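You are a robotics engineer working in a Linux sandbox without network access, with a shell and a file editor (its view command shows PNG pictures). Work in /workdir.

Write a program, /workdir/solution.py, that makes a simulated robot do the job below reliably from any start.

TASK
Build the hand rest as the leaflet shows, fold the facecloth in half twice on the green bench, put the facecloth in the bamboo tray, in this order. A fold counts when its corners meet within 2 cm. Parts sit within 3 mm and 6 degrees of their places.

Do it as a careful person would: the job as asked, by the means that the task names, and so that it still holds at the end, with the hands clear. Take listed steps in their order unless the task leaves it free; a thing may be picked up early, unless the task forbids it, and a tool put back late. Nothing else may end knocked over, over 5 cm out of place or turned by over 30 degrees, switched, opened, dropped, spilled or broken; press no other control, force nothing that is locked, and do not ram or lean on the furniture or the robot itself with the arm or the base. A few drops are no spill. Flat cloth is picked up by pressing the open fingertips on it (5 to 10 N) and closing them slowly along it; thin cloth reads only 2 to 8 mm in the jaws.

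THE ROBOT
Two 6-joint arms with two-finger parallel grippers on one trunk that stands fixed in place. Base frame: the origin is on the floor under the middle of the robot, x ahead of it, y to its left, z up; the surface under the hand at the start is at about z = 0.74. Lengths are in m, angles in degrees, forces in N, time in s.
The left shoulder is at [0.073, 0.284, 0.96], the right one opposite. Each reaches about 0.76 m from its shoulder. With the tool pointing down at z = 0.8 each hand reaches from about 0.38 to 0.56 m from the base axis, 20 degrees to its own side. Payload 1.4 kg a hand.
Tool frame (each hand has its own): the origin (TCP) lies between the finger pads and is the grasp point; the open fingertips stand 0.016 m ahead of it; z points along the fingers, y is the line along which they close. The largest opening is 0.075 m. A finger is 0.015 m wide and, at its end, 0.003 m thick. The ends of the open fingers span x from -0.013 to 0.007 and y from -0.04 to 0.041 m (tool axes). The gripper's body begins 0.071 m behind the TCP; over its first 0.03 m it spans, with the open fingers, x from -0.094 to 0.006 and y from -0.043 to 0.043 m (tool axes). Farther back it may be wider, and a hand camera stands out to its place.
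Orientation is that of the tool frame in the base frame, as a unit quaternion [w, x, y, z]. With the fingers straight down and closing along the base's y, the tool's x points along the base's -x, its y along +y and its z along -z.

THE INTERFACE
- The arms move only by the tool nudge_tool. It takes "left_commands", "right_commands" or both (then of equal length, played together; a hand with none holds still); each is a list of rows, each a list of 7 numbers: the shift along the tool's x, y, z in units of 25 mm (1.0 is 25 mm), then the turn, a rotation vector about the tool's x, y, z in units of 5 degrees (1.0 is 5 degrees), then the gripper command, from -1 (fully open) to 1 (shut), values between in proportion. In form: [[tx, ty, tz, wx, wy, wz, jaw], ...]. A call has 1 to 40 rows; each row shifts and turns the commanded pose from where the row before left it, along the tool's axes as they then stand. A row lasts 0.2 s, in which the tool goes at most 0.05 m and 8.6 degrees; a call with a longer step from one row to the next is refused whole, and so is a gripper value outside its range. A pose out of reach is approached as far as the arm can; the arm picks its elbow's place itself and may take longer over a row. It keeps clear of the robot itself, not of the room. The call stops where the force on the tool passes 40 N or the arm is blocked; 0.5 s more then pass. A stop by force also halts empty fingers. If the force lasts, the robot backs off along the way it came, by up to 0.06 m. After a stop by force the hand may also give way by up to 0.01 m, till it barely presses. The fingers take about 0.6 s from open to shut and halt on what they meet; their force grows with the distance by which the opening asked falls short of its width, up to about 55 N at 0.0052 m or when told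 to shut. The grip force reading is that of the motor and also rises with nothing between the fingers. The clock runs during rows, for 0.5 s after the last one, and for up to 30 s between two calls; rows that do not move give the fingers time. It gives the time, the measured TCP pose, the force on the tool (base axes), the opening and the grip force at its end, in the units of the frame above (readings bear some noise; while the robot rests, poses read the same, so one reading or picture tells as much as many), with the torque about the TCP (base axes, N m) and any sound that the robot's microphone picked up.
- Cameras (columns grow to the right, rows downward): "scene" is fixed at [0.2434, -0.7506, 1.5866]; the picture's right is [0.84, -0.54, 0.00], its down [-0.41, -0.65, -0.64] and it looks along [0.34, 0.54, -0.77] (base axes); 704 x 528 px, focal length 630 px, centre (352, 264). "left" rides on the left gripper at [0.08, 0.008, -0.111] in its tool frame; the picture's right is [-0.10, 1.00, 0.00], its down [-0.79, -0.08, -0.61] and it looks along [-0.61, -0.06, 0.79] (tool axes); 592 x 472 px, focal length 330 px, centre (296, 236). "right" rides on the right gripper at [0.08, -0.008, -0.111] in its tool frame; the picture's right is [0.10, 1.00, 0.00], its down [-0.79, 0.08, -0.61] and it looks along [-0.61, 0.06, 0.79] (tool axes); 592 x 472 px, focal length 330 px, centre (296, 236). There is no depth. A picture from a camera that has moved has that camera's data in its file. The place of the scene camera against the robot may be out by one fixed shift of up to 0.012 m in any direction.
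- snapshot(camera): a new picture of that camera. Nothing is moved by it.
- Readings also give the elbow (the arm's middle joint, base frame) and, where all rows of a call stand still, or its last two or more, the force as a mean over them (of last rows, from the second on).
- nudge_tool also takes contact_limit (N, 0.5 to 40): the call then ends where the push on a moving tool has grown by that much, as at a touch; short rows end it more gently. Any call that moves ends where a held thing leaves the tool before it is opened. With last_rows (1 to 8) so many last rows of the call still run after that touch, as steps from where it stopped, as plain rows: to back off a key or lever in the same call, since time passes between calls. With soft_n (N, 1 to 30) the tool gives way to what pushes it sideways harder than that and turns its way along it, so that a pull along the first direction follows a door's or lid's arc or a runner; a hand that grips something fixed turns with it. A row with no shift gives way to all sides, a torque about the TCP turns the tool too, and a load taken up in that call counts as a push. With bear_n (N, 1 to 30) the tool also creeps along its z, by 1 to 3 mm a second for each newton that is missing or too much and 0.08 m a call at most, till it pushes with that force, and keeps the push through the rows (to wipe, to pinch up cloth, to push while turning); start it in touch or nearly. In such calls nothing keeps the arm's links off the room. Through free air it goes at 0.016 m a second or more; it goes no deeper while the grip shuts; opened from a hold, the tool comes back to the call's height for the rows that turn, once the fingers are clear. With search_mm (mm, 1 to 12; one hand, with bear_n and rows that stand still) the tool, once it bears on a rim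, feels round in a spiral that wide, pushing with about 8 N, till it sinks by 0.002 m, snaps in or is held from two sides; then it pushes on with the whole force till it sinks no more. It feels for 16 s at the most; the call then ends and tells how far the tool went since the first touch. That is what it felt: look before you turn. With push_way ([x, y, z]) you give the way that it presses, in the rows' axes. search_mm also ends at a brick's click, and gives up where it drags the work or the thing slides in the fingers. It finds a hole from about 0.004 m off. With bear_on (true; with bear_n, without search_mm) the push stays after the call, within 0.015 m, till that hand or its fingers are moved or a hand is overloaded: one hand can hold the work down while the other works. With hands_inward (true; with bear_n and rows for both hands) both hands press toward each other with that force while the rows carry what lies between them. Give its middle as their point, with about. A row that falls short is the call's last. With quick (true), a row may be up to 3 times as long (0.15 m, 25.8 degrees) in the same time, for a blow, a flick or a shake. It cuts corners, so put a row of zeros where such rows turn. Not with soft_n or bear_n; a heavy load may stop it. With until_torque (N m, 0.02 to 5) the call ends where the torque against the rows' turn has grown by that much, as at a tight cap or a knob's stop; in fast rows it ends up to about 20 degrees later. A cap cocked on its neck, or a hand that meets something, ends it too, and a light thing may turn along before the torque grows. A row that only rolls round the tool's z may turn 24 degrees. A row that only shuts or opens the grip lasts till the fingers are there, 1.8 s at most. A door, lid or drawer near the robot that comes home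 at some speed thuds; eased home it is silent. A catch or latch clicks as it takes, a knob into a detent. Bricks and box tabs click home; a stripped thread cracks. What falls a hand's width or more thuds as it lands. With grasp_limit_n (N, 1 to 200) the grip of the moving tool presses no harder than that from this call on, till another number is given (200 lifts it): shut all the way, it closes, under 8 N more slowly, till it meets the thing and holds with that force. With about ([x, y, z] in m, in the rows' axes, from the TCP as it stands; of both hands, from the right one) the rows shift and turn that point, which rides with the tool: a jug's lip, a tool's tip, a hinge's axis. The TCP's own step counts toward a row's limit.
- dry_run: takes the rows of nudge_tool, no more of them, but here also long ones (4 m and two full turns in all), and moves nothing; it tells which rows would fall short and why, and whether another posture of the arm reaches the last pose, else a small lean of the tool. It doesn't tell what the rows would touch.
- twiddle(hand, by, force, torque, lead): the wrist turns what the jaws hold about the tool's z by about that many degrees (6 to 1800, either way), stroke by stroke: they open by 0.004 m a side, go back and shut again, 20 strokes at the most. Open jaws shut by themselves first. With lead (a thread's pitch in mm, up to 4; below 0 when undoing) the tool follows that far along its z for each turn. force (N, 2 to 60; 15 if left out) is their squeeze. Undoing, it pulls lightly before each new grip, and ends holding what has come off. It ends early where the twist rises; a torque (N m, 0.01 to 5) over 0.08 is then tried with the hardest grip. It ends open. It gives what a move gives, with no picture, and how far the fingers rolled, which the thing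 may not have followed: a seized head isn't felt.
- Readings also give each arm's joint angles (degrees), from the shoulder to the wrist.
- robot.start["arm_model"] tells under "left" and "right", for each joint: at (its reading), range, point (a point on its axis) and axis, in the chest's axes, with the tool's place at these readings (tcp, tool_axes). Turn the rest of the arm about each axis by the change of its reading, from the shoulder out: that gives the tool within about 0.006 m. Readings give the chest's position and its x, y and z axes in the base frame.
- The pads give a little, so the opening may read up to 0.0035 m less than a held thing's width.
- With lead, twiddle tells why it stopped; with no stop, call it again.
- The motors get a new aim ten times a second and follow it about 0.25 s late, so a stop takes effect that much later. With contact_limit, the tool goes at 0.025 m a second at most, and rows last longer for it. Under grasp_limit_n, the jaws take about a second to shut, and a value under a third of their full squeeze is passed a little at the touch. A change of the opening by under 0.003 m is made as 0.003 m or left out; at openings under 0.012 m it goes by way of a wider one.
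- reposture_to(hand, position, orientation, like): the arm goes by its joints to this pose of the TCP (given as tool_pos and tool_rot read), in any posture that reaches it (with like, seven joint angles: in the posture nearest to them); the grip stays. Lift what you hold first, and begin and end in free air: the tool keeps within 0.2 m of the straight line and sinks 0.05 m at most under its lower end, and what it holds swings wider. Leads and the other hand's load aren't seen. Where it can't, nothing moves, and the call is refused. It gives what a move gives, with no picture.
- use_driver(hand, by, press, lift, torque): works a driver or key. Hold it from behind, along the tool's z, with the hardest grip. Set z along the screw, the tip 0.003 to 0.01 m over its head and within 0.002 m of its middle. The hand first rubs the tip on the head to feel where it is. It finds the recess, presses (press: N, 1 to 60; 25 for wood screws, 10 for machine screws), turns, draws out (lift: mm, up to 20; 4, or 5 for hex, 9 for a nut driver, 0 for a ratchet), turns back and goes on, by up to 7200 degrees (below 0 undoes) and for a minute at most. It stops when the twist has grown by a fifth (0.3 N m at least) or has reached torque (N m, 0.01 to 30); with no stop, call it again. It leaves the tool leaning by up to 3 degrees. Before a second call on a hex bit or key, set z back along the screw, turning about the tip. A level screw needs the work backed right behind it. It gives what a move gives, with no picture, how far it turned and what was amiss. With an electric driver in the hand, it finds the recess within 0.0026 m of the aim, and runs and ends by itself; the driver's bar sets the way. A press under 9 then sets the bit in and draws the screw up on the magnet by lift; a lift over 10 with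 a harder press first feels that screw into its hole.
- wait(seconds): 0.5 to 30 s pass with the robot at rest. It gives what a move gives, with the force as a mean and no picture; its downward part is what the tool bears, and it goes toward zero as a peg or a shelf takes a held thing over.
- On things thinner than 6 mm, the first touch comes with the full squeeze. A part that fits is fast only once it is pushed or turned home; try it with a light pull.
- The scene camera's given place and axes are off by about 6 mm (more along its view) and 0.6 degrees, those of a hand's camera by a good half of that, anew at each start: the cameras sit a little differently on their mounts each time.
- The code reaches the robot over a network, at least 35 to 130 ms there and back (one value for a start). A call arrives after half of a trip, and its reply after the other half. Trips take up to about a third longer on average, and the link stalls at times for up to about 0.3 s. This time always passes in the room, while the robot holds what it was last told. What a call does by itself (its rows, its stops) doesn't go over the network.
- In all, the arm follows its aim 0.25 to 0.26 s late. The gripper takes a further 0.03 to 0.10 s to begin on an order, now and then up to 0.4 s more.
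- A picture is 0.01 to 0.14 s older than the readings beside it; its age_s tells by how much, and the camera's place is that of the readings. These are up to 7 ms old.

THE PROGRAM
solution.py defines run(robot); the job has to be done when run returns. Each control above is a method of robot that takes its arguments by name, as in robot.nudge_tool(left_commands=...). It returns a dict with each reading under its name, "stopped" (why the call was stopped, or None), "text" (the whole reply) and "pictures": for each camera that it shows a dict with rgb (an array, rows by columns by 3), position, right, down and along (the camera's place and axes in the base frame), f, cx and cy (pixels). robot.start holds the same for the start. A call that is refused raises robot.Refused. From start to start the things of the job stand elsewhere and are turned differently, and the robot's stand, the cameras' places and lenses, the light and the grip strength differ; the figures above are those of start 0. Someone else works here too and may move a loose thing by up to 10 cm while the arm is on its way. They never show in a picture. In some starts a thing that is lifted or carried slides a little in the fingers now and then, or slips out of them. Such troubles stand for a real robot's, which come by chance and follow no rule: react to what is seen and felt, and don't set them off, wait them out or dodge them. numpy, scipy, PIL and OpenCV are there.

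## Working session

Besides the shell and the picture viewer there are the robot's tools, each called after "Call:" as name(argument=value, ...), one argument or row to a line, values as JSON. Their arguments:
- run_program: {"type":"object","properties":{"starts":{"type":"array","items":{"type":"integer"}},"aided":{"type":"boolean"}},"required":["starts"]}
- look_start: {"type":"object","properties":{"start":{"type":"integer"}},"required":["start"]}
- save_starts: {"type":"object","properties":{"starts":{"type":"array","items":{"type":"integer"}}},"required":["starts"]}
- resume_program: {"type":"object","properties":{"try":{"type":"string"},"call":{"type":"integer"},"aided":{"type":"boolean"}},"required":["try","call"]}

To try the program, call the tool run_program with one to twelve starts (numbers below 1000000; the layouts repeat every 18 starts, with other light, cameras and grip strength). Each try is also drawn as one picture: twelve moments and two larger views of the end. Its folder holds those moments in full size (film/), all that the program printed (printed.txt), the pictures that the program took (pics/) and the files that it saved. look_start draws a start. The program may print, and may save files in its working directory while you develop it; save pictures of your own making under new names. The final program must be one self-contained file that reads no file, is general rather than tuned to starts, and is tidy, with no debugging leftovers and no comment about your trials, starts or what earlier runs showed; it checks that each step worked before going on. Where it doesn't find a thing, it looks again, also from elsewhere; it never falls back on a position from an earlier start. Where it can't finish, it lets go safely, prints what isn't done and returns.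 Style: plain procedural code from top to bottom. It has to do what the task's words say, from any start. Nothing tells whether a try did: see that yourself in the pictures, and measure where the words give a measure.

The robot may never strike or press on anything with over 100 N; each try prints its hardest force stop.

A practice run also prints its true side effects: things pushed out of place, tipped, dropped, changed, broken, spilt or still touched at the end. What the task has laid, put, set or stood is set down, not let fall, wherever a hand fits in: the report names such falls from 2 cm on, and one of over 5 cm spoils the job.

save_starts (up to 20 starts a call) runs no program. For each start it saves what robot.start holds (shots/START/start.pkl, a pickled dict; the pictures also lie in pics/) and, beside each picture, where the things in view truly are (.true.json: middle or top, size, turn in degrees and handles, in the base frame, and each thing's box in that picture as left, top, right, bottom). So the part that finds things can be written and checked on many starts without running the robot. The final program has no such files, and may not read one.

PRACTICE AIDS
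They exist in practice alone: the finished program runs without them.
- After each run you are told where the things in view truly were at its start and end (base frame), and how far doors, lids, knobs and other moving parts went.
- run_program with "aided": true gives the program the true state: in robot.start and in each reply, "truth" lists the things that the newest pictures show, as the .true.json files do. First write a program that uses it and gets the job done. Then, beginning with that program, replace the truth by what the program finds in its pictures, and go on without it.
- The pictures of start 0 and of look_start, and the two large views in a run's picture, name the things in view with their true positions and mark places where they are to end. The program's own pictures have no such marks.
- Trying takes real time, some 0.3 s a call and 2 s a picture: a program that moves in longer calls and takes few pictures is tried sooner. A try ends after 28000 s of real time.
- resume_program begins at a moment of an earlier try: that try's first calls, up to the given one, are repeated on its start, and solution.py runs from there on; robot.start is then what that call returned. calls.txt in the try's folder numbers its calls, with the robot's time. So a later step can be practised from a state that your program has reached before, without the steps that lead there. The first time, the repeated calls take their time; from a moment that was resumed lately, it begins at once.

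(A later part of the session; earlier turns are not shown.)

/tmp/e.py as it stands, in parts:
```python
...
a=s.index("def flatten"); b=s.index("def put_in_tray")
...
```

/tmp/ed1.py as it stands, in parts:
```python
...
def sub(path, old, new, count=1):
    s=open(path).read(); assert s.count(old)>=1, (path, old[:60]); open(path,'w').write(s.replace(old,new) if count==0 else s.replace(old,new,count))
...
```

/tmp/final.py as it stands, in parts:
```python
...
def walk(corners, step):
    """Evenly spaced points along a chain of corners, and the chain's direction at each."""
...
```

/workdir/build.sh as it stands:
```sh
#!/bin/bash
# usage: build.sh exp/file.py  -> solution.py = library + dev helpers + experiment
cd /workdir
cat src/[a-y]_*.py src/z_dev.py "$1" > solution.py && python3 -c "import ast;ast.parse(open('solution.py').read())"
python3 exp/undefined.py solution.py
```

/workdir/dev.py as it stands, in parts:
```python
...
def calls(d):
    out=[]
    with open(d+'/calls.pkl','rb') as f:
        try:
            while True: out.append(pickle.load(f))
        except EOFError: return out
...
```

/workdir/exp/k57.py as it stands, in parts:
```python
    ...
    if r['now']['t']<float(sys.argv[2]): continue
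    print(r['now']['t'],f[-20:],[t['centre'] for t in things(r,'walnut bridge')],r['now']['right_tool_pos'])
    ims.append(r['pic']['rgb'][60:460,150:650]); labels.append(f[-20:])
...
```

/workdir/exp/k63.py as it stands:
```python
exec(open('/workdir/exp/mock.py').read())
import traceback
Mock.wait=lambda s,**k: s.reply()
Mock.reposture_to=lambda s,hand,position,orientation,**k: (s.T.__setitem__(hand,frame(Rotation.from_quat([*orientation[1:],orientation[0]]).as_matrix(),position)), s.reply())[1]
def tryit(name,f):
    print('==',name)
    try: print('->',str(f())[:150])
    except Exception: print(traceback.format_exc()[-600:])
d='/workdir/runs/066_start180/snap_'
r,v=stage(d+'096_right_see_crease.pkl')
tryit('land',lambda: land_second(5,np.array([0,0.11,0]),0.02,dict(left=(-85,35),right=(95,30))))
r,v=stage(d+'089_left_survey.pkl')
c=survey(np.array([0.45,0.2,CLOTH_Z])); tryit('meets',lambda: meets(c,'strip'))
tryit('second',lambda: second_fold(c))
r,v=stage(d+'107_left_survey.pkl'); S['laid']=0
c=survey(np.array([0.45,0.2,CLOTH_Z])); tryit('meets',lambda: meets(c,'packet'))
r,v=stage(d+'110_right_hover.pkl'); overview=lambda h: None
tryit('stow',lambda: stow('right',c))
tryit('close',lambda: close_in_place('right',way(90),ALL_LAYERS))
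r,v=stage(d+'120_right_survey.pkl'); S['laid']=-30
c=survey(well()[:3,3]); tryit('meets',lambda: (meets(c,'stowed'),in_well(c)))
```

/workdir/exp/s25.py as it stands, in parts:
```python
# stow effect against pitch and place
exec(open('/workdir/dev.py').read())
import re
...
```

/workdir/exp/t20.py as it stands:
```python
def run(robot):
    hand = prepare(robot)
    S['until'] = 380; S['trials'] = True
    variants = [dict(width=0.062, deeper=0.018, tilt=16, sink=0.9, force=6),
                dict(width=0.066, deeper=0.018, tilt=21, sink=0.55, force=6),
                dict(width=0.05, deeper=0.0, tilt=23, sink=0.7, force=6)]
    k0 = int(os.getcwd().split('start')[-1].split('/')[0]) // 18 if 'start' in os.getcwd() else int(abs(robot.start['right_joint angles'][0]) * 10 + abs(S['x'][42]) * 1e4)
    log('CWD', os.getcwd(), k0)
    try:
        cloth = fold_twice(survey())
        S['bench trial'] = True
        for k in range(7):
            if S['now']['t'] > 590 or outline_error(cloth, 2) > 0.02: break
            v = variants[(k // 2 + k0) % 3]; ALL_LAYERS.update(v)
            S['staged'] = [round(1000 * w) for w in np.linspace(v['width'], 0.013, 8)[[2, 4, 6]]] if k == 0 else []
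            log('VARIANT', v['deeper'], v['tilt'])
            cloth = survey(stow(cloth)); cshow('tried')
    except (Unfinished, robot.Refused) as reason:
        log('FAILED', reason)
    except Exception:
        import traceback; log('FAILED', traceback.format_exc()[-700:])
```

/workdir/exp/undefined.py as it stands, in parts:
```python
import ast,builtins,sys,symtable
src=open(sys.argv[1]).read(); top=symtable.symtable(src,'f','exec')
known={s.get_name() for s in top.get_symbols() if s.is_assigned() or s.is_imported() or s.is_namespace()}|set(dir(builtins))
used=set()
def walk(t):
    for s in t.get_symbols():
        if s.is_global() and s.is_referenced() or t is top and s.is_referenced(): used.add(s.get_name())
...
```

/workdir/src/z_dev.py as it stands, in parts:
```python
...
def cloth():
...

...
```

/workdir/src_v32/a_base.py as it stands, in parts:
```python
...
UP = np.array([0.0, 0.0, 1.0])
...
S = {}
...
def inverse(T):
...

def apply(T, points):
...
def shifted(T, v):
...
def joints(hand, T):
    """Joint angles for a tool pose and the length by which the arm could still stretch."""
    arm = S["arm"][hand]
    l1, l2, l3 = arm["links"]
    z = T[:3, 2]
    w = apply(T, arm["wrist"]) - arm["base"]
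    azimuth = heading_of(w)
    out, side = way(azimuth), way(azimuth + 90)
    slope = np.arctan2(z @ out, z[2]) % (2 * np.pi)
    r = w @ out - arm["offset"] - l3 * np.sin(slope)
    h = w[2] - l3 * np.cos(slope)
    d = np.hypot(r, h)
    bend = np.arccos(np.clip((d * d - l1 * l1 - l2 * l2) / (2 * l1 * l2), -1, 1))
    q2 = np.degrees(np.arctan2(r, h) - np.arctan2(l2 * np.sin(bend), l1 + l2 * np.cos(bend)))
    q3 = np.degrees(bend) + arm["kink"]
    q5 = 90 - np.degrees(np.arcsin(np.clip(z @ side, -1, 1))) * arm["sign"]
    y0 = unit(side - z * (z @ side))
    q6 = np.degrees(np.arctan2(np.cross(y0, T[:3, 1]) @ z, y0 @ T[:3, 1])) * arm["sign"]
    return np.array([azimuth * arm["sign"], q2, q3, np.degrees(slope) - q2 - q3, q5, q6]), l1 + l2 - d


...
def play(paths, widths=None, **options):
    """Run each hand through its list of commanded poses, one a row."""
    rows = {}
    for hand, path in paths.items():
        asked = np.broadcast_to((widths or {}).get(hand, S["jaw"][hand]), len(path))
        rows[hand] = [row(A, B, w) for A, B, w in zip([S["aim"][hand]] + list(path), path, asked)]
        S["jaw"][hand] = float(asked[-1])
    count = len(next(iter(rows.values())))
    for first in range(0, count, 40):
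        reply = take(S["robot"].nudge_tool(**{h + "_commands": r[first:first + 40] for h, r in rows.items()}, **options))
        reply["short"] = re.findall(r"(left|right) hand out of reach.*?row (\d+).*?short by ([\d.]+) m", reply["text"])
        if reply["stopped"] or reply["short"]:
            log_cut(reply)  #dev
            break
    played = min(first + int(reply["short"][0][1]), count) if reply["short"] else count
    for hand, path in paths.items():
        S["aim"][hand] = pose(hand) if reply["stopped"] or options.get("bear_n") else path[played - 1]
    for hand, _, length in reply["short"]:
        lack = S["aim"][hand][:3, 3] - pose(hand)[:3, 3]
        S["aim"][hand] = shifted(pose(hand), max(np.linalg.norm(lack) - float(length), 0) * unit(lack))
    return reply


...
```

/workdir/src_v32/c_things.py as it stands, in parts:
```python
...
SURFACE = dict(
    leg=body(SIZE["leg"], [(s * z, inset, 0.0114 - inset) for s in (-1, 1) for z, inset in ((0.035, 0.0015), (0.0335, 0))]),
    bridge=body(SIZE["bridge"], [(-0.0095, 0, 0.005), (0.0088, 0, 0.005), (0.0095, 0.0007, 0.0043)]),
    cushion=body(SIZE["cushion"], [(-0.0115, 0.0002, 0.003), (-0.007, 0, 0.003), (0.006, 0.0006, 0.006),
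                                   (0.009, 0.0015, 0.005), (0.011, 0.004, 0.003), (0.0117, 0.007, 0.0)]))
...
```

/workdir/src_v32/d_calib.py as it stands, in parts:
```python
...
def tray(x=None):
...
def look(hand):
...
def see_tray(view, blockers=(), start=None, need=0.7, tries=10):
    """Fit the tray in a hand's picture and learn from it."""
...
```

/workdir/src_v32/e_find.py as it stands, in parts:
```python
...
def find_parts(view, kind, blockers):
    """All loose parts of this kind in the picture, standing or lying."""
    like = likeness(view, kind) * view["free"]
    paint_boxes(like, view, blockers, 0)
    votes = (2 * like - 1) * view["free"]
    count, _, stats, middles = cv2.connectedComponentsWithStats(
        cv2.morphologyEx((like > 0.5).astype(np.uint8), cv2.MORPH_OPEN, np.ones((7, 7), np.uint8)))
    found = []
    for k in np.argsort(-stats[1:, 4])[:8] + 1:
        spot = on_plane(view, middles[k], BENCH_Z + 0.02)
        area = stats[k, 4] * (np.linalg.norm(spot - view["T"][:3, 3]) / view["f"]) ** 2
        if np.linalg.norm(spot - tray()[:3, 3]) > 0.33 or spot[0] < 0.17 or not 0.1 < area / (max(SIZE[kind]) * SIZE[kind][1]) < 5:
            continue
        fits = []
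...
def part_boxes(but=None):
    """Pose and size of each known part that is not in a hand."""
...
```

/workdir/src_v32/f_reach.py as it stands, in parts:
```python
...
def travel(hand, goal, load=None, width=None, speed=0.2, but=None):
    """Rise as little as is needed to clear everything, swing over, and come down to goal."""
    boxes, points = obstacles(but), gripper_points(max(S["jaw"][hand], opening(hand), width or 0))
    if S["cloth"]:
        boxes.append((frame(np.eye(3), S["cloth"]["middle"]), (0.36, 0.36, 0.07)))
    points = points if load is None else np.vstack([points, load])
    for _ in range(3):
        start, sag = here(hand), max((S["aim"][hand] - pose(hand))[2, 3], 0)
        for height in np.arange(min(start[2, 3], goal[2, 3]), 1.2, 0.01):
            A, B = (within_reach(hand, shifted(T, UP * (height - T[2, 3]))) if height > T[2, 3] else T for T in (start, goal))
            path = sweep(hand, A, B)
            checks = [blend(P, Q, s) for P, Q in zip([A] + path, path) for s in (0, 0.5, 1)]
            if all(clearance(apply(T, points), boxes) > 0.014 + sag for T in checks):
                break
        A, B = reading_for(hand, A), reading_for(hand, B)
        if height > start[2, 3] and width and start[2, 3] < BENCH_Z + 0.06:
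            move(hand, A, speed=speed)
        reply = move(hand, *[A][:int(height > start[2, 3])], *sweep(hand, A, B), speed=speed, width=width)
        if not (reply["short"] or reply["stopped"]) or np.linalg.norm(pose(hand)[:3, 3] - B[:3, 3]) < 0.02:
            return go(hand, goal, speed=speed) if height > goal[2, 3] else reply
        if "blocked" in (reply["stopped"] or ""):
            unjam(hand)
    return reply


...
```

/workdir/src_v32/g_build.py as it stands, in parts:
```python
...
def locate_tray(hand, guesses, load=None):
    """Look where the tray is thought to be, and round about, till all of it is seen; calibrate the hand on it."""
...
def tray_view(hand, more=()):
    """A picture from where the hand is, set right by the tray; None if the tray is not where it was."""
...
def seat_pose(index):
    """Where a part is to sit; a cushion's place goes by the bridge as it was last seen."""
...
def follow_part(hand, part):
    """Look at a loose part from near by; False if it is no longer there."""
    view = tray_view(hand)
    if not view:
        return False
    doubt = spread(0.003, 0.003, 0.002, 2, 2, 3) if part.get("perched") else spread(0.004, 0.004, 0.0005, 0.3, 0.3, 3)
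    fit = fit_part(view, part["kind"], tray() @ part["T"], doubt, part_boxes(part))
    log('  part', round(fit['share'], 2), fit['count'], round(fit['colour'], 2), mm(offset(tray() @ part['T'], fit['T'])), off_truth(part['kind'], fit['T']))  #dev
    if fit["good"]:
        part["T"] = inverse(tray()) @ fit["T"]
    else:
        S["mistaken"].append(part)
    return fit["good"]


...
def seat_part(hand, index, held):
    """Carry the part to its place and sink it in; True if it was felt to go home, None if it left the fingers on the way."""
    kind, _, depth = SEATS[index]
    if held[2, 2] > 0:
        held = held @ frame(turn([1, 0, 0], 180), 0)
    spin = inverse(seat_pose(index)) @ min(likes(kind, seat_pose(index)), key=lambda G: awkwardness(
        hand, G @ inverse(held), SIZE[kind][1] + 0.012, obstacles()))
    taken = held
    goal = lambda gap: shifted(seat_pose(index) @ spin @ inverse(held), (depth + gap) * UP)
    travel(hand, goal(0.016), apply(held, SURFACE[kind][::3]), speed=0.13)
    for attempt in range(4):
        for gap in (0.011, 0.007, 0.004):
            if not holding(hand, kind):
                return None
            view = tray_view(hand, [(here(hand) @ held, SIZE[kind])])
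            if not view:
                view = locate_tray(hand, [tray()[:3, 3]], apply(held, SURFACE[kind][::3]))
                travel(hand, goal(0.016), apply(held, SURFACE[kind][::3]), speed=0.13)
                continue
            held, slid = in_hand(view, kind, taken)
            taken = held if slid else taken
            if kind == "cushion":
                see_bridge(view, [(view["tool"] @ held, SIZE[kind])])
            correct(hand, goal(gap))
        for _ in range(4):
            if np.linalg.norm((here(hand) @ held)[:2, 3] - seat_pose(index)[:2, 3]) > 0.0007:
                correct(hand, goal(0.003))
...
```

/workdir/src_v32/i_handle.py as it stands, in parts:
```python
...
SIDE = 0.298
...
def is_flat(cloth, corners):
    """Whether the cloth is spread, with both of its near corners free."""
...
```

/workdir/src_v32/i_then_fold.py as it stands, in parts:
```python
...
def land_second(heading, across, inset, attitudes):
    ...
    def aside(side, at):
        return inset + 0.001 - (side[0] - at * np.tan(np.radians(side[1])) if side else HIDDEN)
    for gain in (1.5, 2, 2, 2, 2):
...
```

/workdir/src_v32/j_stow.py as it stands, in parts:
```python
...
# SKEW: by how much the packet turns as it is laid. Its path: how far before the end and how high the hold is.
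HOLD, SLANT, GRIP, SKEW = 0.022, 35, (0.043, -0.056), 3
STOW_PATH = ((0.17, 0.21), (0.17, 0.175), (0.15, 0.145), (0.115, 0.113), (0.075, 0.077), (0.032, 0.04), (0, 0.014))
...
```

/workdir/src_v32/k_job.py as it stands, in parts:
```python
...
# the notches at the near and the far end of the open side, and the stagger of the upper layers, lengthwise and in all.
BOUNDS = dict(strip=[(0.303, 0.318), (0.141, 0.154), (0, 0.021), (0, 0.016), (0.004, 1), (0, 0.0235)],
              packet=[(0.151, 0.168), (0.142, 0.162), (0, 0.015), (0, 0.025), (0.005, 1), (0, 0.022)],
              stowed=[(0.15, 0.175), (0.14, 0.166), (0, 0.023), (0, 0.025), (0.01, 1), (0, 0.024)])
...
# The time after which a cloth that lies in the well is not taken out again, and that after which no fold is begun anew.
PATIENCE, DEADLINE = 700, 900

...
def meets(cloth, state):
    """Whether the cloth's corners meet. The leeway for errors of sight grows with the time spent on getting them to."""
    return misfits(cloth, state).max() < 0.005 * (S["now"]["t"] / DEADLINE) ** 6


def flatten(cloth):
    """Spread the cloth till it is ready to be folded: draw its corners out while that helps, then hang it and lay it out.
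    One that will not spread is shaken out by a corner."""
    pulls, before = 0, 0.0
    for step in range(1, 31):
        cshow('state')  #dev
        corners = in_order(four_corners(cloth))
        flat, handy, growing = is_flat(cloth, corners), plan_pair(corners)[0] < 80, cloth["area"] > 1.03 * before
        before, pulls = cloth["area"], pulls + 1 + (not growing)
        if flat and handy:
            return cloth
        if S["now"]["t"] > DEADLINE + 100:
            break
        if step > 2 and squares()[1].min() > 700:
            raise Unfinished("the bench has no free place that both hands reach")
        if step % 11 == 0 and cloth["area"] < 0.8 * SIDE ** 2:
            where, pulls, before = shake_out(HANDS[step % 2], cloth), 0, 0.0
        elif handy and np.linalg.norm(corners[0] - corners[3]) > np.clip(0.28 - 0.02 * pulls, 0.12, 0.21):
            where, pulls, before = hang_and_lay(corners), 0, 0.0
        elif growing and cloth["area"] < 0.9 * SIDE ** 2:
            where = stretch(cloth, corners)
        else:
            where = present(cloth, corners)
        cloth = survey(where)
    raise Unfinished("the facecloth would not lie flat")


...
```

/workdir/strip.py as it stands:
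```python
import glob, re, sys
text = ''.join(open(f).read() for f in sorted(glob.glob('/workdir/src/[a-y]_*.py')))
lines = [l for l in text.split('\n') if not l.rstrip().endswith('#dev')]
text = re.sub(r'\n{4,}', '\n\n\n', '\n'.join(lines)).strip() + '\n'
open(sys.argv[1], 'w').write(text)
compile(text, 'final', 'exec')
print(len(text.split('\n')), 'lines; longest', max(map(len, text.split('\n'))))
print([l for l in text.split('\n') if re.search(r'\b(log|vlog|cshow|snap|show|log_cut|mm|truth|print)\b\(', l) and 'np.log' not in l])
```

```bash
cd /workdir; for s in 242 246 249 237; do echo == $s; grep "FIT strip\|TRUTH folded\|REOPEN\|TAKE BACK\|FAILED\|  marks" runs/071_start$s/log.txt | awk '!s[$0]++' | cut -c1-150 | grep -v "FIT strip .2[0-9][0-9]\.[0-9] 2" | head -16; done; sed -n 366,412p src/i_handle.py; python3 - <<'E'
exec(open('/workdir/dev.py').read())
C=calls('runs/071_start247')
n=0
for c in C:
    r=c['reply']
    if c['name']=='nudge_tool' and 58<r['t']<63: print(r['t'],r['right_tool_pos'],r['right_joint angles'],r['stopped'],r['text'][:200].replace('\n',' '))
E
grep -c "" runs/071_start247/log.txt; sed -n 1,200p runs/071_start247/log.txt | grep -m3 -A3 "= 1 leg" | cut -c1-160 | head -6
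```

```text
== 242
[ 560.5]   marks {'l': ([15.0, -24.0], 0.0023)}
[ 563.1]   marks {'l': ([15.0, -24.0], 0.0023), 'r': (None, 0.0026)}
[ 565.2]   marks {'r': ([10.0, -13.0], 0.0026)}
[ 566.9]   marks {'r': ([10.0, -11.0], 0.0026)}
[ 591.9] TRUTH folded open 0.52 top 0.764 [[337, 72, 746], [357, 70, 758], [644, 86, 760], [631, 86, 744]] sides [23, 287, 21, 294] 
[ 591.9] FIT strip [311.5 147.    9.8] [ 1.9 30.3] [315.8 150.8] gap [29.5  6.7]
[ 591.9] REOPEN 2
[ 851.0]   marks {'l': ([-1.0, -3.0], 0.0023)}
[ 853.1]   marks {'l': ([-1.0, -3.0], 0.0023), 'r': ([-4.0, 5.0], 0.0026)}
[ 855.2]   marks {'r': ([-4.0, 5.0], 0.0026)}
[ 856.9]   marks {'r': ([-6.0, 6.0], 0.0026)}
[ 881.9] TRUTH folded open 0.52 top 0.76 [[311, 92, 743], [601, 114, 743], [613, 104, 748], [332, 70, 754]] sides [291, 16, 283, 32] 
[ 881.9] FIT strip [302.2 146.9  17.6] [ 9.5 30.7] [310.8 155.5] gap [18.  24.8]
[ 881.9] REOPEN 2
[1071.1]   marks {'l': ([31.0, 42.0], 0.0023)}
[1073.2]   marks {'l': (None, 0.0023), 'r': ([44.0, 4.0], 0.0026)}
== 246
[ 465.2]   marks {'l': ([-8.0, -4.0], 0.0023)}
[ 467.5]   marks {'l': ([-6.0, -5.0], 0.0023), 'r': ([-4.0, 3.0], 0.0026)}
[ 469.8]   marks {'r': ([-4.0, 3.0], 0.0026)}
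[ 471.5]   marks {'r': ([-4.0, 3.0], 0.0026)}
[ 496.9] TRUTH folded open 0.53 top 0.762 [[619, 47, 748], [333, 22, 754], [314, 42, 743], [609, 50, 743]] sides [287, 30, 295, 12] 
[ 496.9] FIT strip [307.1 148.4  15.7] [ 5.2 27.9] [311.7 153.5] gap [18.9 20.5]
[ 496.9] REOPEN 2
[ 807.8]   marks {'l': ([-9.0, -12.0], 0.0032)}
[ 810.0]   marks {'l': ([-9.0, -14.0], 0.0032), 'r': ([-6.0, 6.0], 0.0026)}
[ 812.3]   marks {'r': ([-6.0, 6.0], 0.0026)}
[ 814.0]   marks {'r': ([-6.0, 3.0], 0.0026)}
[ 839.6] TRUTH folded open 0.52 top 0.76 [[615, 42, 749], [605, 47, 743], [314, 34, 743], [340, 3, 751]] sides [13, 291, 41, 278] 
[ 839.6] FIT strip [297.4 147.8  22.7] [19.8 36. ] [313.9 164.1] gap [17.9 31.3]
[ 839.6] REOPEN 2
[1039.8]   marks {'l': ([26.0, 15.0], 0.0023)}
[1042.0]   marks {'l': ([28.0, 12.0], 0.0023), 'r': (None, 0.0026)}
== 249
[ 412.6]   marks {'l': ([-7.0, 13.0], 0.0021)}
[ 414.8]   marks {'l': ([-5.0, 10.0], 0.0021), 'r': ([-2.0, 20.0], 0.0024)}
[ 416.9]   marks {'r': ([-5.0, 20.0], 0.0024)}
[ 418.6]   marks {'r': ([-2.0, 20.0], 0.0024)}
[ 444.2] TRUTH folded open 0.52 top 0.76 [[589, 190, 750], [310, 149, 757], [296, 154, 743], [589, 187, 744]] sides [282, 20, 295, 7] 
[ 444.2] FIT strip [295.6 146.9  14.1] [12.  15.6] [305.7 154.6] gap [13.2  8.4]
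[ 444.2] REOPEN 2
[ 570.5]   marks {'l': ([6.0, -8.0], 0.0018)}
[ 572.8]   marks {'l': ([8.0, -11.0], 0.0018), 'r': (None, 0.0024)}
[ 575.0]   marks {'r': ([8.0, -11.0], 0.0024)}
[ 576.7]   marks {'r': ([5.0, -8.0], 0.0024)}
[ 601.7] TRUTH folded open 0.52 top 0.763 [[607, 171, 750], [598, 165, 745], [305, 145, 743], [320, 144, 752]] sides [12, 294, 18, 288] 
[ 601.7] FIT strip [301.9 145.3  10.6] [10.3 20. ] [306.3 150.1] gap [19.1  5.6]
[ 601.7] REOPEN 2
[1008.7] FAILED the facecloth would not lie flat
== 237
[ 500.4]   marks {'l': ([8.0, -2.0], 0.0031)}
[ 502.8]   marks {'l': ([8.0, -2.0], 0.0031), 'r': (None, 0.0024)}
[ 505.3]   marks {'r': ([1.0, -5.0], 0.0024)}
[ 507.3]   marks {'r': ([1.0, -5.0], 0.0024)}
[ 533.4] TRUTH folded open 0.52 top 0.759 [[610, 20, 751], [323, -26, 750], [303, -19, 743], [597, 14, 745]] sides [291, 22, 296, 16] 
[ 533.4] FIT strip [309.4 148.8  13.7] [ 4.3 19.9] [312.2 151.7] gap [16.1 11.8]
[ 597.9] TRUTH folded open 0.28 top 0.776 [[575, 11, 749], [570, 9, 756], [558, 21, 762], [562, 5, 743]] sides [9, 18, 25, 16] 
[ 597.9] REOPEN 4
[ 926.3]   marks {'l': ([1.0, 15.0], 0.0024)}
[ 928.5]   marks {'l': ([9.0, 16.0], 0.0024), 'r': ([-1.0, 0.0], 0.0024)}
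[ 930.9]   marks {'r': ([-1.0, 0.0], 0.0024)}
[ 932.7]   marks {'r': ([-1.0, -2.0], 0.0024)}
[ 958.9] TRUTH folded open 0.53 top 0.762 [[317, -31, 748], [600, 36, 752], [590, 37, 743], [303, -23, 743]] sides [291, 13, 293, 17] 
[ 958.9] FIT strip [303.5 148.1  11.5] [ 3.9 14.8] [306.  152.8] gap [ 9.2 11.6]
[1025.3] TRUTH folded open 0.28 top 0.773 [[543, 35, 764], [546, 37, 749], [538, 38, 743], [529, 35, 763]] sides [15, 10, 22, 14] 
def pull(hand, start, end, layers=1):
    """Set the shut fingertips on the cloth and slide it along the bench."""
    park(other(hand))
    poses = [leaning(hand, *stop) for stop in stroke(hand, start, end, layers)]
    travel(hand, leaning(hand, tips(poses[0]) + 0.07 * UP, heading_of(-poses[0][:3, 0])), width=0.0, speed=0.25)
    if touch(hand, poses[0]) is not None:
        press = (S["aim"][hand] - reading_for(hand, poses[0]))[2, 3] - 0.002
        glide({hand: [shifted(reading_for(hand, T), press * UP) for T in poses]}, 0.07)
        log('  pulled', hand, mm(press * UP)[2], mm(tips(here(hand)) - end), S['now'][hand + '_contact_force'])  #dev
    rise(hand, 0.05)


def spot_on(cloth, corner, margin=0.018):
    """The place nearest to a corner that lies well on the cloth."""
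    spots = places(np.argwhere(cv2.erode(cloth["mask"], disc(margin)))[:, ::-1])
    return spots[np.linalg.norm(spots - corner, axis=1).argmin()] if len(spots) else cloth["middle"]


def dragged(cloth, start, shift):
    """How the cloth moves as a whole when it is drawn along at one place."""
    T = np.eye(4)
    for _ in range(5):
        p, arm = apply(T, start), T[:3, :3] @ (start - cloth["middle"])
        R = turn(UP, np.degrees(np.cross(arm, shift / 5)[2] / (arm @ arm + cloth["area"] / 6)))
        T = frame(R, p + shift / 5 - R @ p) @ T
    return T


def shove(cloth, fault, layers=1):
    """Draw the cloth along by its leading edge so that fault, a cost of the way it moves, gets least; gives where it then lies."""
    plans, rim = [], cloth["outline"][::len(cloth["outline"]) // 16]
    for outward in range(0, 360, 30):
        start = spot_on(cloth, cloth["middle"] + 0.3 * way(outward), 0.018 + 0.004 * layers)
        for shift in (length * way(outward + swing) for length in (0.04, 0.08, 0.13) for swing in (-75, -50, -25, 0, 25, 50, 75)):
            T = dragged(cloth, start, shift)
            plans.append((fault(T) + 100 * np.linalg.norm(shift), T, start, start + shift))
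    best = (np.inf,)
    for cost, T, start, end in sorted(plans, key=lambda plan: plan[0])[:60]:
        cost += crowding(apply(T, rim)) / 2 if cost < best[0] else 0
        for hand in HANDS if cost < best[0] else ():
            best = min(best, (cost + stroke_cost(hand, start, end) / 8, T, hand, start, end), key=lambda plan: plan[0])
    log('shove', round(fault(np.eye(4))), '->', round(fault(best[1])), round(best[0]), best[2], best[3][:2].round(2), best[4][:2].round(2))  #dev
    pull(*best[2:], layers)
    return apply(best[1], cloth["middle"])


def axes_of(corners):
58.3 [0.2189, -0.4141, 0.848] [-26.7, -6.5, 0.0, 142.0, 39.2, 91.0, -39.6] None t: 58.3 left_tool_pos: [0.2316, 0.4692, 0.9708] left_tool_rot: [-0.003, -0.383, 0.924, 0.002] left_contact_force: [-0.7, -0.5, 0.1] left_ft_torque: [0.02, -0.02, -0.01] left_opening: 0.0749 left_finge
60.0 [0.2165, -0.4134, 0.8293] [-27.0, -5.0, 0.0, 145.7, 33.1, 90.7, -39.8] None t: 60.0 left_tool_pos: [0.2317, 0.4692, 0.9708] left_tool_rot: [-0.003, -0.383, 0.924, 0.002] left_contact_force: [0.4, 0.6, 0.3] left_ft_torque: [0.02, 0.01, 0.02] left_opening: 0.0749 left_finger_fo
61.6 [0.2164, -0.4102, 0.7998] [-26.4, 1.1, 0.0, 148.8, 24.5, 90.4, -39.4] None t: 61.6 left_tool_pos: [0.2316, 0.4692, 0.9708] left_tool_rot: [-0.003, -0.383, 0.924, 0.002] left_contact_force: [0.3, 0.5, 0.7] left_ft_torque: [-0.01, 0.02, 0.02] left_opening: 0.0749 left_finger_f
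98
[  55.5] ===== 1 leg right 10 [ -46.9 -111.5   31.1] lean 0.0
[  58.3]   tray 0.82 256
[  58.3]   part 0.83 103 0.98 [-4.2  0.6  0.1 -0.1 -0.  -0.1] err [ 1.7 -0.2  0.1]
[  61.6]   tray 0.44 172
--
[  66.0] ===== 1 leg right 10 [ -49.3 -113.3   31.1] lean 0.0
```

```bash
cd /workdir; awk -F'[][]' '$2+0>601' runs/071_start249/log.txt | grep "TRUTH state\|REOPEN\|PEEL\|shove\|TRUTH undone\|stretch\|cut short" | cut -c1-135 | head -34; echo; awk -F'[][]' '$2+0>687' runs/071_start244/log.txt | grep "TRUTH state\|REOPEN\|PEEL\|shove\|TRUTH undone\|TAKE" | cut -c1-135 | head -18; grep -n "def is_flat" -A14 src/*.py | cut -d- -f3- ; grep -n "def see_tray" -A22 src/d_calib.py | cut -d- -f2-
```

```text
[ 601.7] REOPEN 2
[ 620.5] PEEL left 2 0 True 0.0024
[ 642.2] PEEL right 1 0 True 0.0035
[ 680.9] TRUTH undone open 0.99 top 0.756 [[377, 384, 743], [258, 113, 743], [527, 6, 753], [641, 258, 750]] sides [296, 290, 277, 293]
[ 680.9] TRUTH undone open 0.99 top 0.756 [[377, 384, 743], [258, 113, 743], [527, 6, 753], [641, 258, 750]] sides [296, 290, 277, 293]
[ 680.9] TRUTH state open 0.99 top 0.756 [[377, 384, 743], [258, 113, 743], [527, 6, 753], [641, 258, 750]] sides [296, 290, 277, 293] 
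[ 746.8] TRUTH state open 1.0 top 0.751 [[638, 258, 744], [522, -11, 747], [251, 107, 743], [368, 378, 743]] sides [293, 296, 295, 295]
[ 813.3] TRUTH state open 1.0 top 0.749 [[372, 385, 743], [252, 115, 743], [522, -2, 744], [642, 262, 746]] sides [295, 294, 290, 297] 
[ 878.3] TRUTH state open 1.0 top 0.755 [[637, 262, 744], [535, -6, 751], [262, 87, 743], [359, 368, 743]] sides [287, 289, 297, 298] 
[ 942.8] TRUTH state open 1.0 top 0.752 [[368, 378, 743], [251, 109, 743], [522, -7, 746], [640, 260, 747]] sides [293, 295, 292, 297] 
[1008.7] TRUTH state open 1.0 top 0.751 [[638, 264, 744], [522, 1, 751], [252, 113, 743], [367, 386, 743]] sides [288, 292, 296, 297] 

[ 695.0] TAKE BACK [ 0.45  -0.19   0.757]
[ 754.0] TRUTH undone open 0.32 top 0.78 [[268, 76, 743], [429, 153, 745], [481, 143, 743], [258, 69, 744]] sides [178, 53, 235, 12] 
[ 754.0] TRUTH undone open 0.32 top 0.78 [[268, 76, 743], [429, 153, 745], [481, 143, 743], [258, 69, 744]] sides [178, 53, 235, 12] 
[ 754.0] TRUTH state open 0.32 top 0.78 [[268, 76, 743], [429, 153, 745], [481, 143, 743], [258, 69, 744]] sides [178, 53, 235, 12] 
[ 784.4] TRUTH state open 0.34 top 0.777 [[265, 83, 743], [429, 153, 745], [481, 143, 743], [254, 71, 737]] sides [178, 53, 238, 17] 
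[ 784.4] shove -93 -> -140 -127 left [0.31 0.16] [0.4  0.25]
[ 807.9] TRUTH state open 0.32 top 0.779 [[322, 207, 743], [472, 176, 743], [491, 148, 743], [298, 192, 743]] sides [153, 34, 198, 28] 
[ 807.9] shove -99 -> -174 -160 left [0.55 0.12] [0.46 0.03]
[ 838.9] TRUTH state open 0.35 top 0.777 [[321, 234, 743], [486, 137, 743], [465, 106, 743], [290, 235, 743]] sides [191, 37, 217, 31] 
[ 909.8] TRUTH state open 0.67 top 0.773 [[350, 181, 743], [491, 2, 743], [505, -17, 768], [626, 239, 766]] sides [228, 34, 283, 283] 
[ 939.3] TRUTH state open 0.66 top 0.774 [[282, 165, 743], [402, -24, 743], [414, -39, 769], [559, 203, 767]] sides [224, 32, 282, 281]
[ 939.3] shove -104 -> -153 -130 right [ 0.49 -0.06] [0.58 0.03]
[ 977.9] TRUTH state open 0.63 top 0.777 [[292, 105, 743], [487, 2, 743], [514, -7, 768], [551, 244, 753]] sides [221, 38, 254, 294] 
[ 977.9] shove -131 -> -225 -185 left [0.52 0.21] [0.4  0.24]
[1010.5] TRUTH state open 0.69 top 0.77 [[267, 62, 743], [487, 4, 743], [505, 15, 762], [420, 286, 755]] sides [228, 28, 284, 272] 
src/i_handle.py:488:def is_flat(cloth, corners):
    """Whether the cloth is spread, with both of its near corners free."""
    size, near = np.sqrt(cloth["area"]), corners[[0, 3]]
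    log('shape', mm(np.linalg.norm(corners - np.roll(corners, 1, 0), axis=1)[:3]), mm(np.linalg.norm(near - cloth["middle"], axis=1)), 'area', round(size * 1000))  #dev
    return size > SIDE - 0.009 and np.linalg.norm(near[0] - near[1]) > size - 0.012 and np.linalg.norm(near - cloth["middle"], axis=1).min() > 0.2


def stretch(cloth, corners):
    """Draw the corner that most needs it outward; gives where the cloth then lies."""
    goals, plans = target_for(corners), []
    for corner, goal, weight in zip(corners, goals, (1, 0.3, 0.3, 1)):
        inward, start = unit(cloth["middle"] - corner), spot_on(cloth, corner)
        need = weight * ((corner - goal) @ inward + 0.5 * np.linalg.norm(goal - corner))
        for hand in HANDS:
            cost = stroke_cost(hand, start, start + goal - corner) / 8000 + 0.01 * (hand != nearest_hand(cloth["middle"]))
107:def see_tray(view, blockers=(), start=None, need=0.7, tries=10):
    """Fit the tray in a hand's picture and learn from it."""
    hand = view["hand"]
    loosen(TRAY, np.diag([0.0002, 0.0002, 0.001]) ** 2)
    fit = learn(view, TRAY_EDGES, lambda x: inverse(true_pose(hand, view["read"], x) @ mount(hand, x)) @ tray(x),
                blockers, start, need, 0.007, tries)
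    placed(view)
    return fit


def feel_bench(hand, height):
    """Learn from fingertips that bear on something at this height."""
    def tip_height(x):
        return apply(true_pose(hand, pose(hand), x), [0, 0, TIP])[2]
    H = np.array([tip_height(S["x"] + 1e-6 * e) - tip_height(S["x"]) for e in np.eye(len(S["x"]))]) / 1e-6
    gain = S["P"] @ H / (H @ S["P"] @ H + 0.004 ** 2)
    S["x"] = S["x"] + gain * (height - tip_height(S["x"]))
    S["P"] = S["P"] - np.outer(gain, H @ S["P"])
```

```bash
cd /workdir; awk -F'[][]' '$2+0>676 && $2+0<815' runs/071_start249/log.txt | grep -v "touched\|shut \|TRUTH" | cut -c1-130 | head -36; grep "shape" runs/071_start249/log.txt | tail -6; sed -n 1,174p src/h_cloth.py | grep -n "def \|SIDE =" ; grep -n "def four_corners" -A22 src/h_cloth.py | cut -d- -f2-; grep -n "def survey" -A36 src/h_cloth.py | cut -d- -f2-
```

```text
[ 680.9]   survey left (0.0856, 0, array([0.4428, 0.1882]))
[ 680.9] FIT strip [294.9 283.6  12.3] [9.5 0. ] [299.3 309.1] gap [0. 0.]
[ 680.9] shape [296.5 289.7 280.8] [197.4 211.3] area 293
[ 680.9] pair 1 5 yaw -26
[ 680.9] pair 1 60 yaw -15
[ 680.9] pair 1 174 yaw -30
[ 680.9] pair 1 171 yaw -20
[ 680.9] pair 1 78 yaw -10
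[ 680.9] pair 1 60 yaw -15
[ 680.9] pair 1 174 yaw -30
[ 680.9] pair 1 171 yaw -20
[ 680.9] pair 1 78 yaw -10
[ 680.9] pair 2 60 yaw -15
[ 680.9] pair 1 60 yaw -15
[ 680.9] pair 1 174 yaw -30
[ 680.9] pair 1 7 yaw -25
[ 680.9] target [0.44 0.19] cost 118 of 75
[ 680.9] pair 1 5 yaw -26
[ 684.7]   seize left 6 [-12.5   0. ]
[ 700.8]   seize right 5 [ 0. -5.]
[ 712.0]   turn left 64 1
[ 712.0]   turn right 65 0
[ 738.5]   survey left (0.0853, 87, array([0.4434, 0.1824]))
[ 746.8]   survey left (0.0883, 0, array([0.4391, 0.1804]))
[ 746.8] shape [282.  292.9 290.9] [200.1 205.9] area 297
[ 746.8] pair 1 12 yaw -25
[ 746.8] pair 1 60 yaw -15
[ 746.8] pair 1 174 yaw -30
[ 746.8] pair 1 171 yaw -20
[ 746.8] pair 1 78 yaw -10
[ 746.8] pair 1 60 yaw -15
[ 746.8] pair 1 174 yaw -30
[ 746.8] pair 1 171 yaw -20
[ 746.8] pair 1 78 yaw -10
[ 746.8] pair 2 60 yaw -15
[ 746.8] pair 1 60 yaw -15
[ 680.9] shape [296.5 289.7 280.8] [197.4 211.3] area 293
[ 746.8] shape [282.  292.9 290.9] [200.1 205.9] area 297
[ 813.3] shape [296.5 289.6 285.2] [198.2 214.5] area 296
[ 878.3] shape [286.2 282.7 287.4] [197.8 207.2] area 296
[ 942.8] shape [281.  286.2 290.7] [198.5 204.7] area 296
[1008.7] shape [293.5 293.  285.6] [198.8 214.3] area 297
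10:def colours(view):
21:def chart(view, z=CLOTH_Z):
27:def scene_chart():
33:def cells(points):
38:def places(columns_rows, z=CLOTH_Z):
43:def disc(radius):
47:def cloth_in(classes):
61:def lookout(hand, target, avoid=None):
79:def meet_tray(hand):
91:def nearest_hand(p):
95:def survey(target=None):
129:def note_bench(classes):
145:def border(cloth, F, heading, first, last):
157:def stagger(views, F):
95:def survey(target=None):
    """Look from above, and elsewhere if need be, till the whole cloth is seen; gives the cloth."""
    spots = [np.array([x, y, CLOTH_Z]) for x, y in ((0.45, 0.2), (0.3, 0.55), (0.45, -0.15), (0.6, 0.45), (0.3, -0.5))]
    classes, T, cloth, hand, asked, views = None, None, None, None, False, []
    for k in range(7):
        if target is None:
            guess = None if asked else cloth_in(scene_chart())
            target, classes, asked = guess["middle"] if guess else spots[k % len(spots)], None, True
        if classes is None and (hand is None or hand != nearest_hand(target)):
            hand = nearest_hand(target)
            park(other(hand))
        T = lookout(hand, target, T)
        travel(hand, T, width=MAX_OPENING, speed=0.25)
        take(S["robot"].wait(seconds=0.5))
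        view = look(hand)
        views.append(view)
        see_tray(view, part_boxes(), need=0.8)
        new = chart(view)
        note_bench(new)
        if np.median(view["rgb"].max(2)[view["free"] > 0]) > 240:
            note_bench(scene_chart())
        cloth = cloth_in(new)
        classes = new if classes is None or (cloth and not len(cloth["hidden"])) else np.where(classes == UNSEEN, new, classes)
        cloth = cloth_in(classes)
        log('  survey', hand, cloth and (round(float(cloth['area']), 4), len(cloth['hidden']), cloth['middle'][:2]))  #dev
        if cloth and len(cloth["hidden"]) < 4:
            break
        target = cloth and (cloth["middle"] + cloth["hidden"].mean(0)) / 2
    if not cloth:
        raise Unfinished("the facecloth was not found")
    S["cloth"] = cloth
    return dict(cloth, views=views)


def note_bench(classes):
    """Add a chart to what is known of the bench, and find what stands on it besides the tray."""
    S["bench"] = np.maximum(S["bench"], np.minimum(classes, GREEN))
```

```bash
cd /workdir; cat > /tmp/e4.py <<'E'
exec(open('/tmp/ed1.py').read())
sub('src/i_handle.py','def is_flat(cloth, corners):','def is_flat(cloth, corners, leeway):')
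sub('src/i_handle.py','''    return size > SIDE - 0.009 and np.linalg.norm(near[0] - near[1]) > size - 0.012 and np.linalg.norm(near - cloth["middle"], axis=1).min() > 0.2
''','''    reach = np.linalg.norm(near - cloth["middle"], axis=1).min()
    return min(size - (SIDE - 0.009), np.linalg.norm(near[0] - near[1]) - (size - 0.012), reach - 0.2) > -leeway
''')
sub('src/k_job.py','    pulls, before = 0, 0.0\n','    pulls, before, leeway = 0, 0.0, 0.0\n')
sub('src/k_job.py','is_flat(cloth, corners), plan','is_flat(cloth, corners, leeway), plan')
sub('src/k_job.py','''        before, pulls = cloth["area"], pulls + 1 + (not growing)
''','''        before, pulls = cloth["area"], pulls + 1 + (not growing)
        leeway += 0.003 * is_flat(cloth, corners, 0.006)
''')
sub('src/k_job.py','strip=[(0.303, 0.318)','strip=[(0.296, 0.318)')
sub('src/k_job.py','packet=[(0.151, 0.168), (0.142, 0.162)','packet=[(0.151, 0.168), (0.142, 0.156)')
sub('src/k_job.py','0.005 * (S["now"]["t"] / DEADLINE) ** 6','0.004 * min(S["now"]["t"] / DEADLINE, 1) ** 4')
sub('src/k_job.py','PATIENCE, DEADLINE = 700, 900','PATIENCE, DEADLINE = 1000, 1350')
sub('src/i_then_fold.py','return inset + 0.001 - (side','return inset + 0.0055 - (side')
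sub('src/j_stow.py','(0.043, -0.056), 3','(0.036, -0.053), 2')
sub('src/g_build.py','''    view = tray_view(hand)
    if not view:
        return False
    doubt =''','''    view = look(hand)
    see_tray(view, part_boxes())
    doubt =''')
sub('src/g_build.py','''    taken = held
    goal = lambda gap: shifted(seat_pose(index) @ spin @ inverse(held), (depth + gap) * UP)
    travel(hand, goal(0.016), apply(held, SURFACE[kind][::3]), speed=0.13)
    for attempt in range(4):
        for gap in (0.011, 0.007, 0.004):
''','''    taken, load = held, apply(held, SURFACE[kind][::3])
    goal = lambda gap: shifted(seat_pose(index) @ spin @ inverse(held), (depth + gap) * UP)
    travel(hand, goal(0.035), load, speed=0.13)
    for attempt in range(4):
        for gap in (0.02, 0.011, 0.007, 0.004)[attempt > 0:]:
''')
sub('src/g_build.py','''                view = locate_tray(hand, [tray()[:3, 3]], apply(held, SURFACE[kind][::3]))
                travel(hand, goal(0.016), apply(held, SURFACE[kind][::3]), speed=0.13)
''','''                locate_tray(hand, [tray()[:3, 3]], load)
                travel(hand, goal(0.035), load, speed=0.13)
''')
sub('src/f_reach.py','''    """Rise as little as is needed to clear everything, swing over, and come down to goal."""
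''','''    """Rise as little as is needed to clear everything, swing over, and come down to goal. A load gets room to slide in the fingers."""
''')
sub('src/f_reach.py','''    points = points if load is None else np.vstack([points, load])
''','''    points, margin = (points, 0.014) if load is None else (np.vstack([points, load]), 0.035)
''')
sub('src/f_reach.py','boxes) > 0.014 + sag for T','boxes) > margin + sag for T')
E
python3 /tmp/e4.py; sed -n 40,60p src/f_reach.py; grep -n "def obstacles" -A16 src/*.py | cut -d- -f3-; grep -n "def learn" -A32 src/d_calib.py | cut -d- -f2-; grep -n "tray_view" src/*.py
```

```text
def rest_box():
    """The room that the finished hand rest takes up."""
    return tray() @ frame(np.eye(3), REST_BOX[0]), REST_BOX[1]


def obstacles(but=None):
    if not S["bamboo"]:
        return []
    parts = [rest_box()] if len(S["built"]) == len(SEATS) else part_boxes(but)
    return parts + [(tray() @ frame(np.eye(3), middle), size) for middle, size in TRAY_BOXES]


def gap_to(points, B, size):
    gap = np.abs((points - B[:3, 3]) @ B[:3, :3]) - np.array(size) / 2
    return (np.linalg.norm(np.maximum(gap, 0), axis=1) + np.minimum(gap.max(1), 0)).min()


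def clearance(points, boxes):
    """The least distance from these points to the boxes and the bench."""
    return min([points[:, 2].min() - BENCH_Z] + [gap_to(points, *box) for box in boxes])
src/f_reach.py:46:def obstacles(but=None):
    if not S["bamboo"]:
        return []
    parts = [rest_box()] if len(S["built"]) == len(SEATS) else part_boxes(but)
    return parts + [(tray() @ frame(np.eye(3), middle), size) for middle, size in TRAY_BOXES]


def gap_to(points, B, size):
    gap = np.abs((points - B[:3, 3]) @ B[:3, :3]) - np.array(size) / 2
    return (np.linalg.norm(np.maximum(gap, 0), axis=1) + np.minimum(gap.max(1), 0)).min()


def clearance(points, boxes):
    """The least distance from these points to the boxes and the bench."""
    return min([points[:, 2].min() - BENCH_Z] + [gap_to(points, *box) for box in boxes])


56:def learn(view, edges, place, blockers=(), start=None, need=0.6, hop=0.0, tries=10):
    """Fit a shape whose pose in the camera should be place(state); a good fit improves the state."""
    x, P = S["x"], S["P"]
    H = sensitivity(place, x)
    doubt, T = H @ P @ H.T + FIT_DOUBT, view["T"] @ place(x)
    fit = best_fit(view, edges, T, doubt, blockers, tries, max(0.85, need), hop=hop) if start is None else \
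        fit_edges(view, edges, start, doubt, blockers, (2.5, 1.5, 1.0), T)
    fit["good"] = fit["share"] > need and fit["count"] >= 40
    if fit["good"]:
        gain = P @ H.T @ np.linalg.inv(doubt)
        error = offset(T, fit["T"])
        wanted = place(x) @ nudge(H @ gain @ error + offset(T @ nudge(error), fit["T"]))
        S["x"] = x + gain @ error
        S["x"] = S["x"] + gain @ offset(place(S["x"]), wanted)
        S["P"] = P - gain @ (doubt - fit["doubt"]) @ gain.T
    return fit


def start_filter(start):
    arm_doubt = np.concatenate([np.full(6, np.radians(2.3)) ** 2, np.full(3, 0.008) ** 2,
                                np.diag(spread(0.002, 0.002, 0.0035, 0.2, 0.2, 0.2)), np.diag(REST_DOUBT)])
    S["x"], S["P"] = np.zeros(45), np.diag(np.concatenate([arm_doubt, arm_doubt, np.ones(3)]))
    S["mount"] = {hand: inverse(pose(hand)) @ view_of(start["pictures"][hand])["T"] for hand in HANDS}
    S["looked"], S["fingers seen"] = {hand: pose(hand) for hand in HANDS}, {hand: False for hand in HANDS}


def placed(view):
    """Give a hand's picture the best known place of its camera."""
    view["tool"] = true_pose(view["hand"], view["read"])
    view["T"] = view["tool"] @ mount(view["hand"])
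    return view


src/g_build.py:45:def tray_view(hand, more=()):
src/g_build.py:56:        view = tray_view(hand, more)
src/g_build.py:240:            view = tray_view(hand, [(here(hand) @ held, SIZE[kind])])
```

```bash
cd /workdir; ./build.sh exp/none.py; timeout 250 python3 exp/k63.py 2>&1 | grep -i "error\|Traceback" | head -3; python3 strip.py /tmp/final.py; python3 exp/undefined.py /tmp/final.py; python3 - <<'E'
import ast,re
t=open('/tmp/final.py').read(); m=ast.parse(t)
names=[n.name for n in m.body if isinstance(n,ast.FunctionDef)]+[x.id for n in m.body if isinstance(n,ast.Assign) for tg in n.targets for x in ast.walk(tg) if isinstance(x,ast.Name)]
print('unused globals',[n for n in names if len(re.findall(r'\b%s\b'%n,t))<2])
for f in m.body:
    if isinstance(f,ast.FunctionDef):
        st={x.id for x in ast.walk(f) if isinstance(x,ast.Name) and isinstance(x.ctx,ast.Store)}|{a.arg for a in f.args.args}
        ld={x.id for x in ast.walk(f) if isinstance(x,ast.Name) and isinstance(x.ctx,ast.Load)}
        u=st-ld-{'_'}
        if u: print(f.name,u)
print('S keys set but never read', [k for k in set(re.findall(r'S\["([\w ]+)"\]',t)) if len(re.findall(r'"%s"|\b%s='%(k,k),t))<2])
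E
sed -n 1,32p /tmp/final.py | cut -c1-170; grep -n "^ *#" /tmp/final.py | grep -v -- "-----" | cut -c1-175; tail -n 42 /tmp/final.py; grep -n "open(\|pickle\|S.get" /tmp/final.py
```

```text
2538 lines; longest 159
['        print("Not done: %s (%s)." % (", ".join(to_do), reason))']
unused globals ['run']
joint_axes {'l2'}
find_parts {'count'}
S keys set but never read []
import re

import cv2
import numpy as np
from scipy import ndimage
from scipy.optimize import least_squares
from scipy.spatial.transform import Rotation
from scipy.stats import theilslopes

UP = np.array([0.0, 0.0, 1.0])
HANDS = ("left", "right")
MAX_OPENING = 0.075
TIP = 0.016
S = {}


class Unfinished(Exception):
    """A step that could not be brought about."""


# ---------------------------------------------------------------- geometry

def unit(v):
    v = np.asarray(v, float)
    return v / max(np.linalg.norm(v), 1e-12)


def wrap(angle, period=360.0):
    return (angle + period / 2) % period - period / 2


def way(heading):
257:# Outer and inner outline of one finger in the tool frame (y counted outward from its pad), and the gripper's body.
515:# The places in the order of the leaflet: the part, its middle in the tray's frame and how deep it sinks in.
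524:# A Kalman filter keeps, for each arm, the errors of its joint readings, of its base, of its camera's mount and
525:# a rest that changes with the posture; and the tray's place. Every picture of the tray improves them.
1480:# How to pinch: the fingers' opening, the inner one's depth beyond the usual, the tool's tilt and pitch, the fingertips' height and push,
1481:# the share of the opening by which the hand goes inward while it closes, and the bounds of an opening that shows a good hold.
1486:# How far on and how high a corner goes while the cloth that hangs from it is laid out.
1489:# The way each tool faces when it peels a corner, so that its wrist can then turn the corner over.
2046:# The first fold has its frame (x ahead, y left) at the near right corner of the strip that it makes. Its path: how far to the left
2047:# and how high the held edge goes. ENDS: where the fingertips end, from the corners that they meet. The upper layer is laid
2048:# a centimetre ahead of the lower one, which the longer way round the second crease then uses up.
2052:# The second fold: the hands' height while they roll the crease on, the crease's radius, and how far from the far edge it is to stop.
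2053:# HIDDEN: how far to the right the strip's edge lies where the hand's camera loses it.
2260:# The packet is pinched at its open side, HOLD from the far edge, with the fingers closing at a SLANT to that side: the top layer,
2261:# which slips outward in a pinch, then also slips ahead, where it is short. GRIP: where the fingertips then are, from the packet's middle.
2262:# SKEW: by how much the packet turns as it is laid. Its path: how far before the end and how high the hold is.
2392:# The bounds that the cloth keeps in each state when its corners meet: its length along the open side, its width at the far end,
2393:# the notches at the near and the far end of the open side, and the stagger of the upper layers, lengthwise and in all.
2398:# The time after which a cloth that lies in the well is not taken out again, and that after which no fold is begun anew.
            if over_tray(cloth):
                cloth = survey(take_back(hand, cloth))
        to_do[:] = STEPS[1:]
        cloth = fold_twice(cloth, attempt > 0)
        to_do[:] = STEPS[2:]
        cloth = put_in_tray(hand, cloth)
        if in_well(cloth) and meets(cloth, "stowed"):
            return
        if S["now"]["t"] > (PATIENCE if in_well(cloth) else DEADLINE):
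            break
    raise Unfinished("the facecloth lies in the well, but its corners seem to have parted" if in_well(cloth) else "the facecloth is not in the well")


def clear_hands():
    """Set down whatever is held and take both hands out of the way."""
    set_down([hand for hand in HANDS if S["jaw"][hand] == 0 and 0.001 < opening(hand) < 0.015])
    for hand in HANDS:
        if S["jaw"][hand] == 0 and opening(hand) > 0.015:
            move(hand, shifted(S["aim"][hand], (BENCH_Z - tips(here(hand))[2]) * UP), speed=0.025, contact_limit=6)
            set_jaws(hand, min(opening(hand) + 0.014, MAX_OPENING), 3)
            rise(hand, 0.06)
        park(hand)


def run(robot):
    begin(robot)
    start_filter(robot.start)
    S.update(loose=[], glimpsed=[], mistaken=[], built={}, bamboo={}, bench=0, cloth=None, laid=0.0)
    to_do = list(STEPS)
    try:
        view = find_tray(robot.start)
        hand = view["hand"]
        note_parts(view)
        note_bench(chart(view))
        build_hand_rest(hand)
        to_do[:] = STEPS[1:]
        park(hand)
        meet_tray(other(hand))
        fold_and_stow(to_do)
    except (Unfinished, robot.Refused) as reason:
        print("Not done: %s (%s)." % (", ".join(to_do), reason))
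    clear_hands()
2005:def reopen(cloth, layers):
2460:            cloth = survey(reopen(fetch(cloth, peeling_cost, 90), 4))
2462:            cloth = survey(reopen(cloth, 2))
```

```bash
cd /workdir; cat > /tmp/e5.py <<'E'
exec(open('/tmp/ed1.py').read())
sub('src/e_find.py','    count, _, stats, middles = cv2','    _, _, stats, middles = cv2')
sub('src/a_base.py','''    l1, l2, l3 = arm["links"]
    q = joints(hand, T)[0]
''','''    l1, _, l3 = arm["links"]
    q = joints(hand, T)[0]
''')
t=open('src/a_base.py').read()
open('src/a_base.py','w').write('"""Build the hand rest, fold the facecloth in half twice on the bench and lay it in the tray."""\n'+t.lstrip())
E
python3 /tmp/e5.py; python3 strip.py solution.py; python3 exp/undefined.py solution.py; grep -n 'S\["robot"\]' solution.py | cut -c1-150; head -4 solution.py; rm -rf src_v33; cp -r src src_v33; cp solution.py final_v33.py
```

```text
2539 lines; longest 159
['        print("Not done: %s (%s)." % (", ".join(to_do), reason))']
207:        reply = take(S["robot"].nudge_tool(**{h + "_commands": r[first:first + 40] for h, r in rows.items()}, **options))
249:    S["robot"] = robot
625:    return hand_view(hand, S["robot"].snapshot(camera=hand)["pictures"][hand])
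1329:    classes = chart(view_of(S["robot"].snapshot(camera="scene")["pictures"]["scene"]))
1407:        take(S["robot"].wait(seconds=0.5))
"""Build the hand rest, fold the facecloth in half twice on the bench and lay it in the tray."""
import re

import cv2
```

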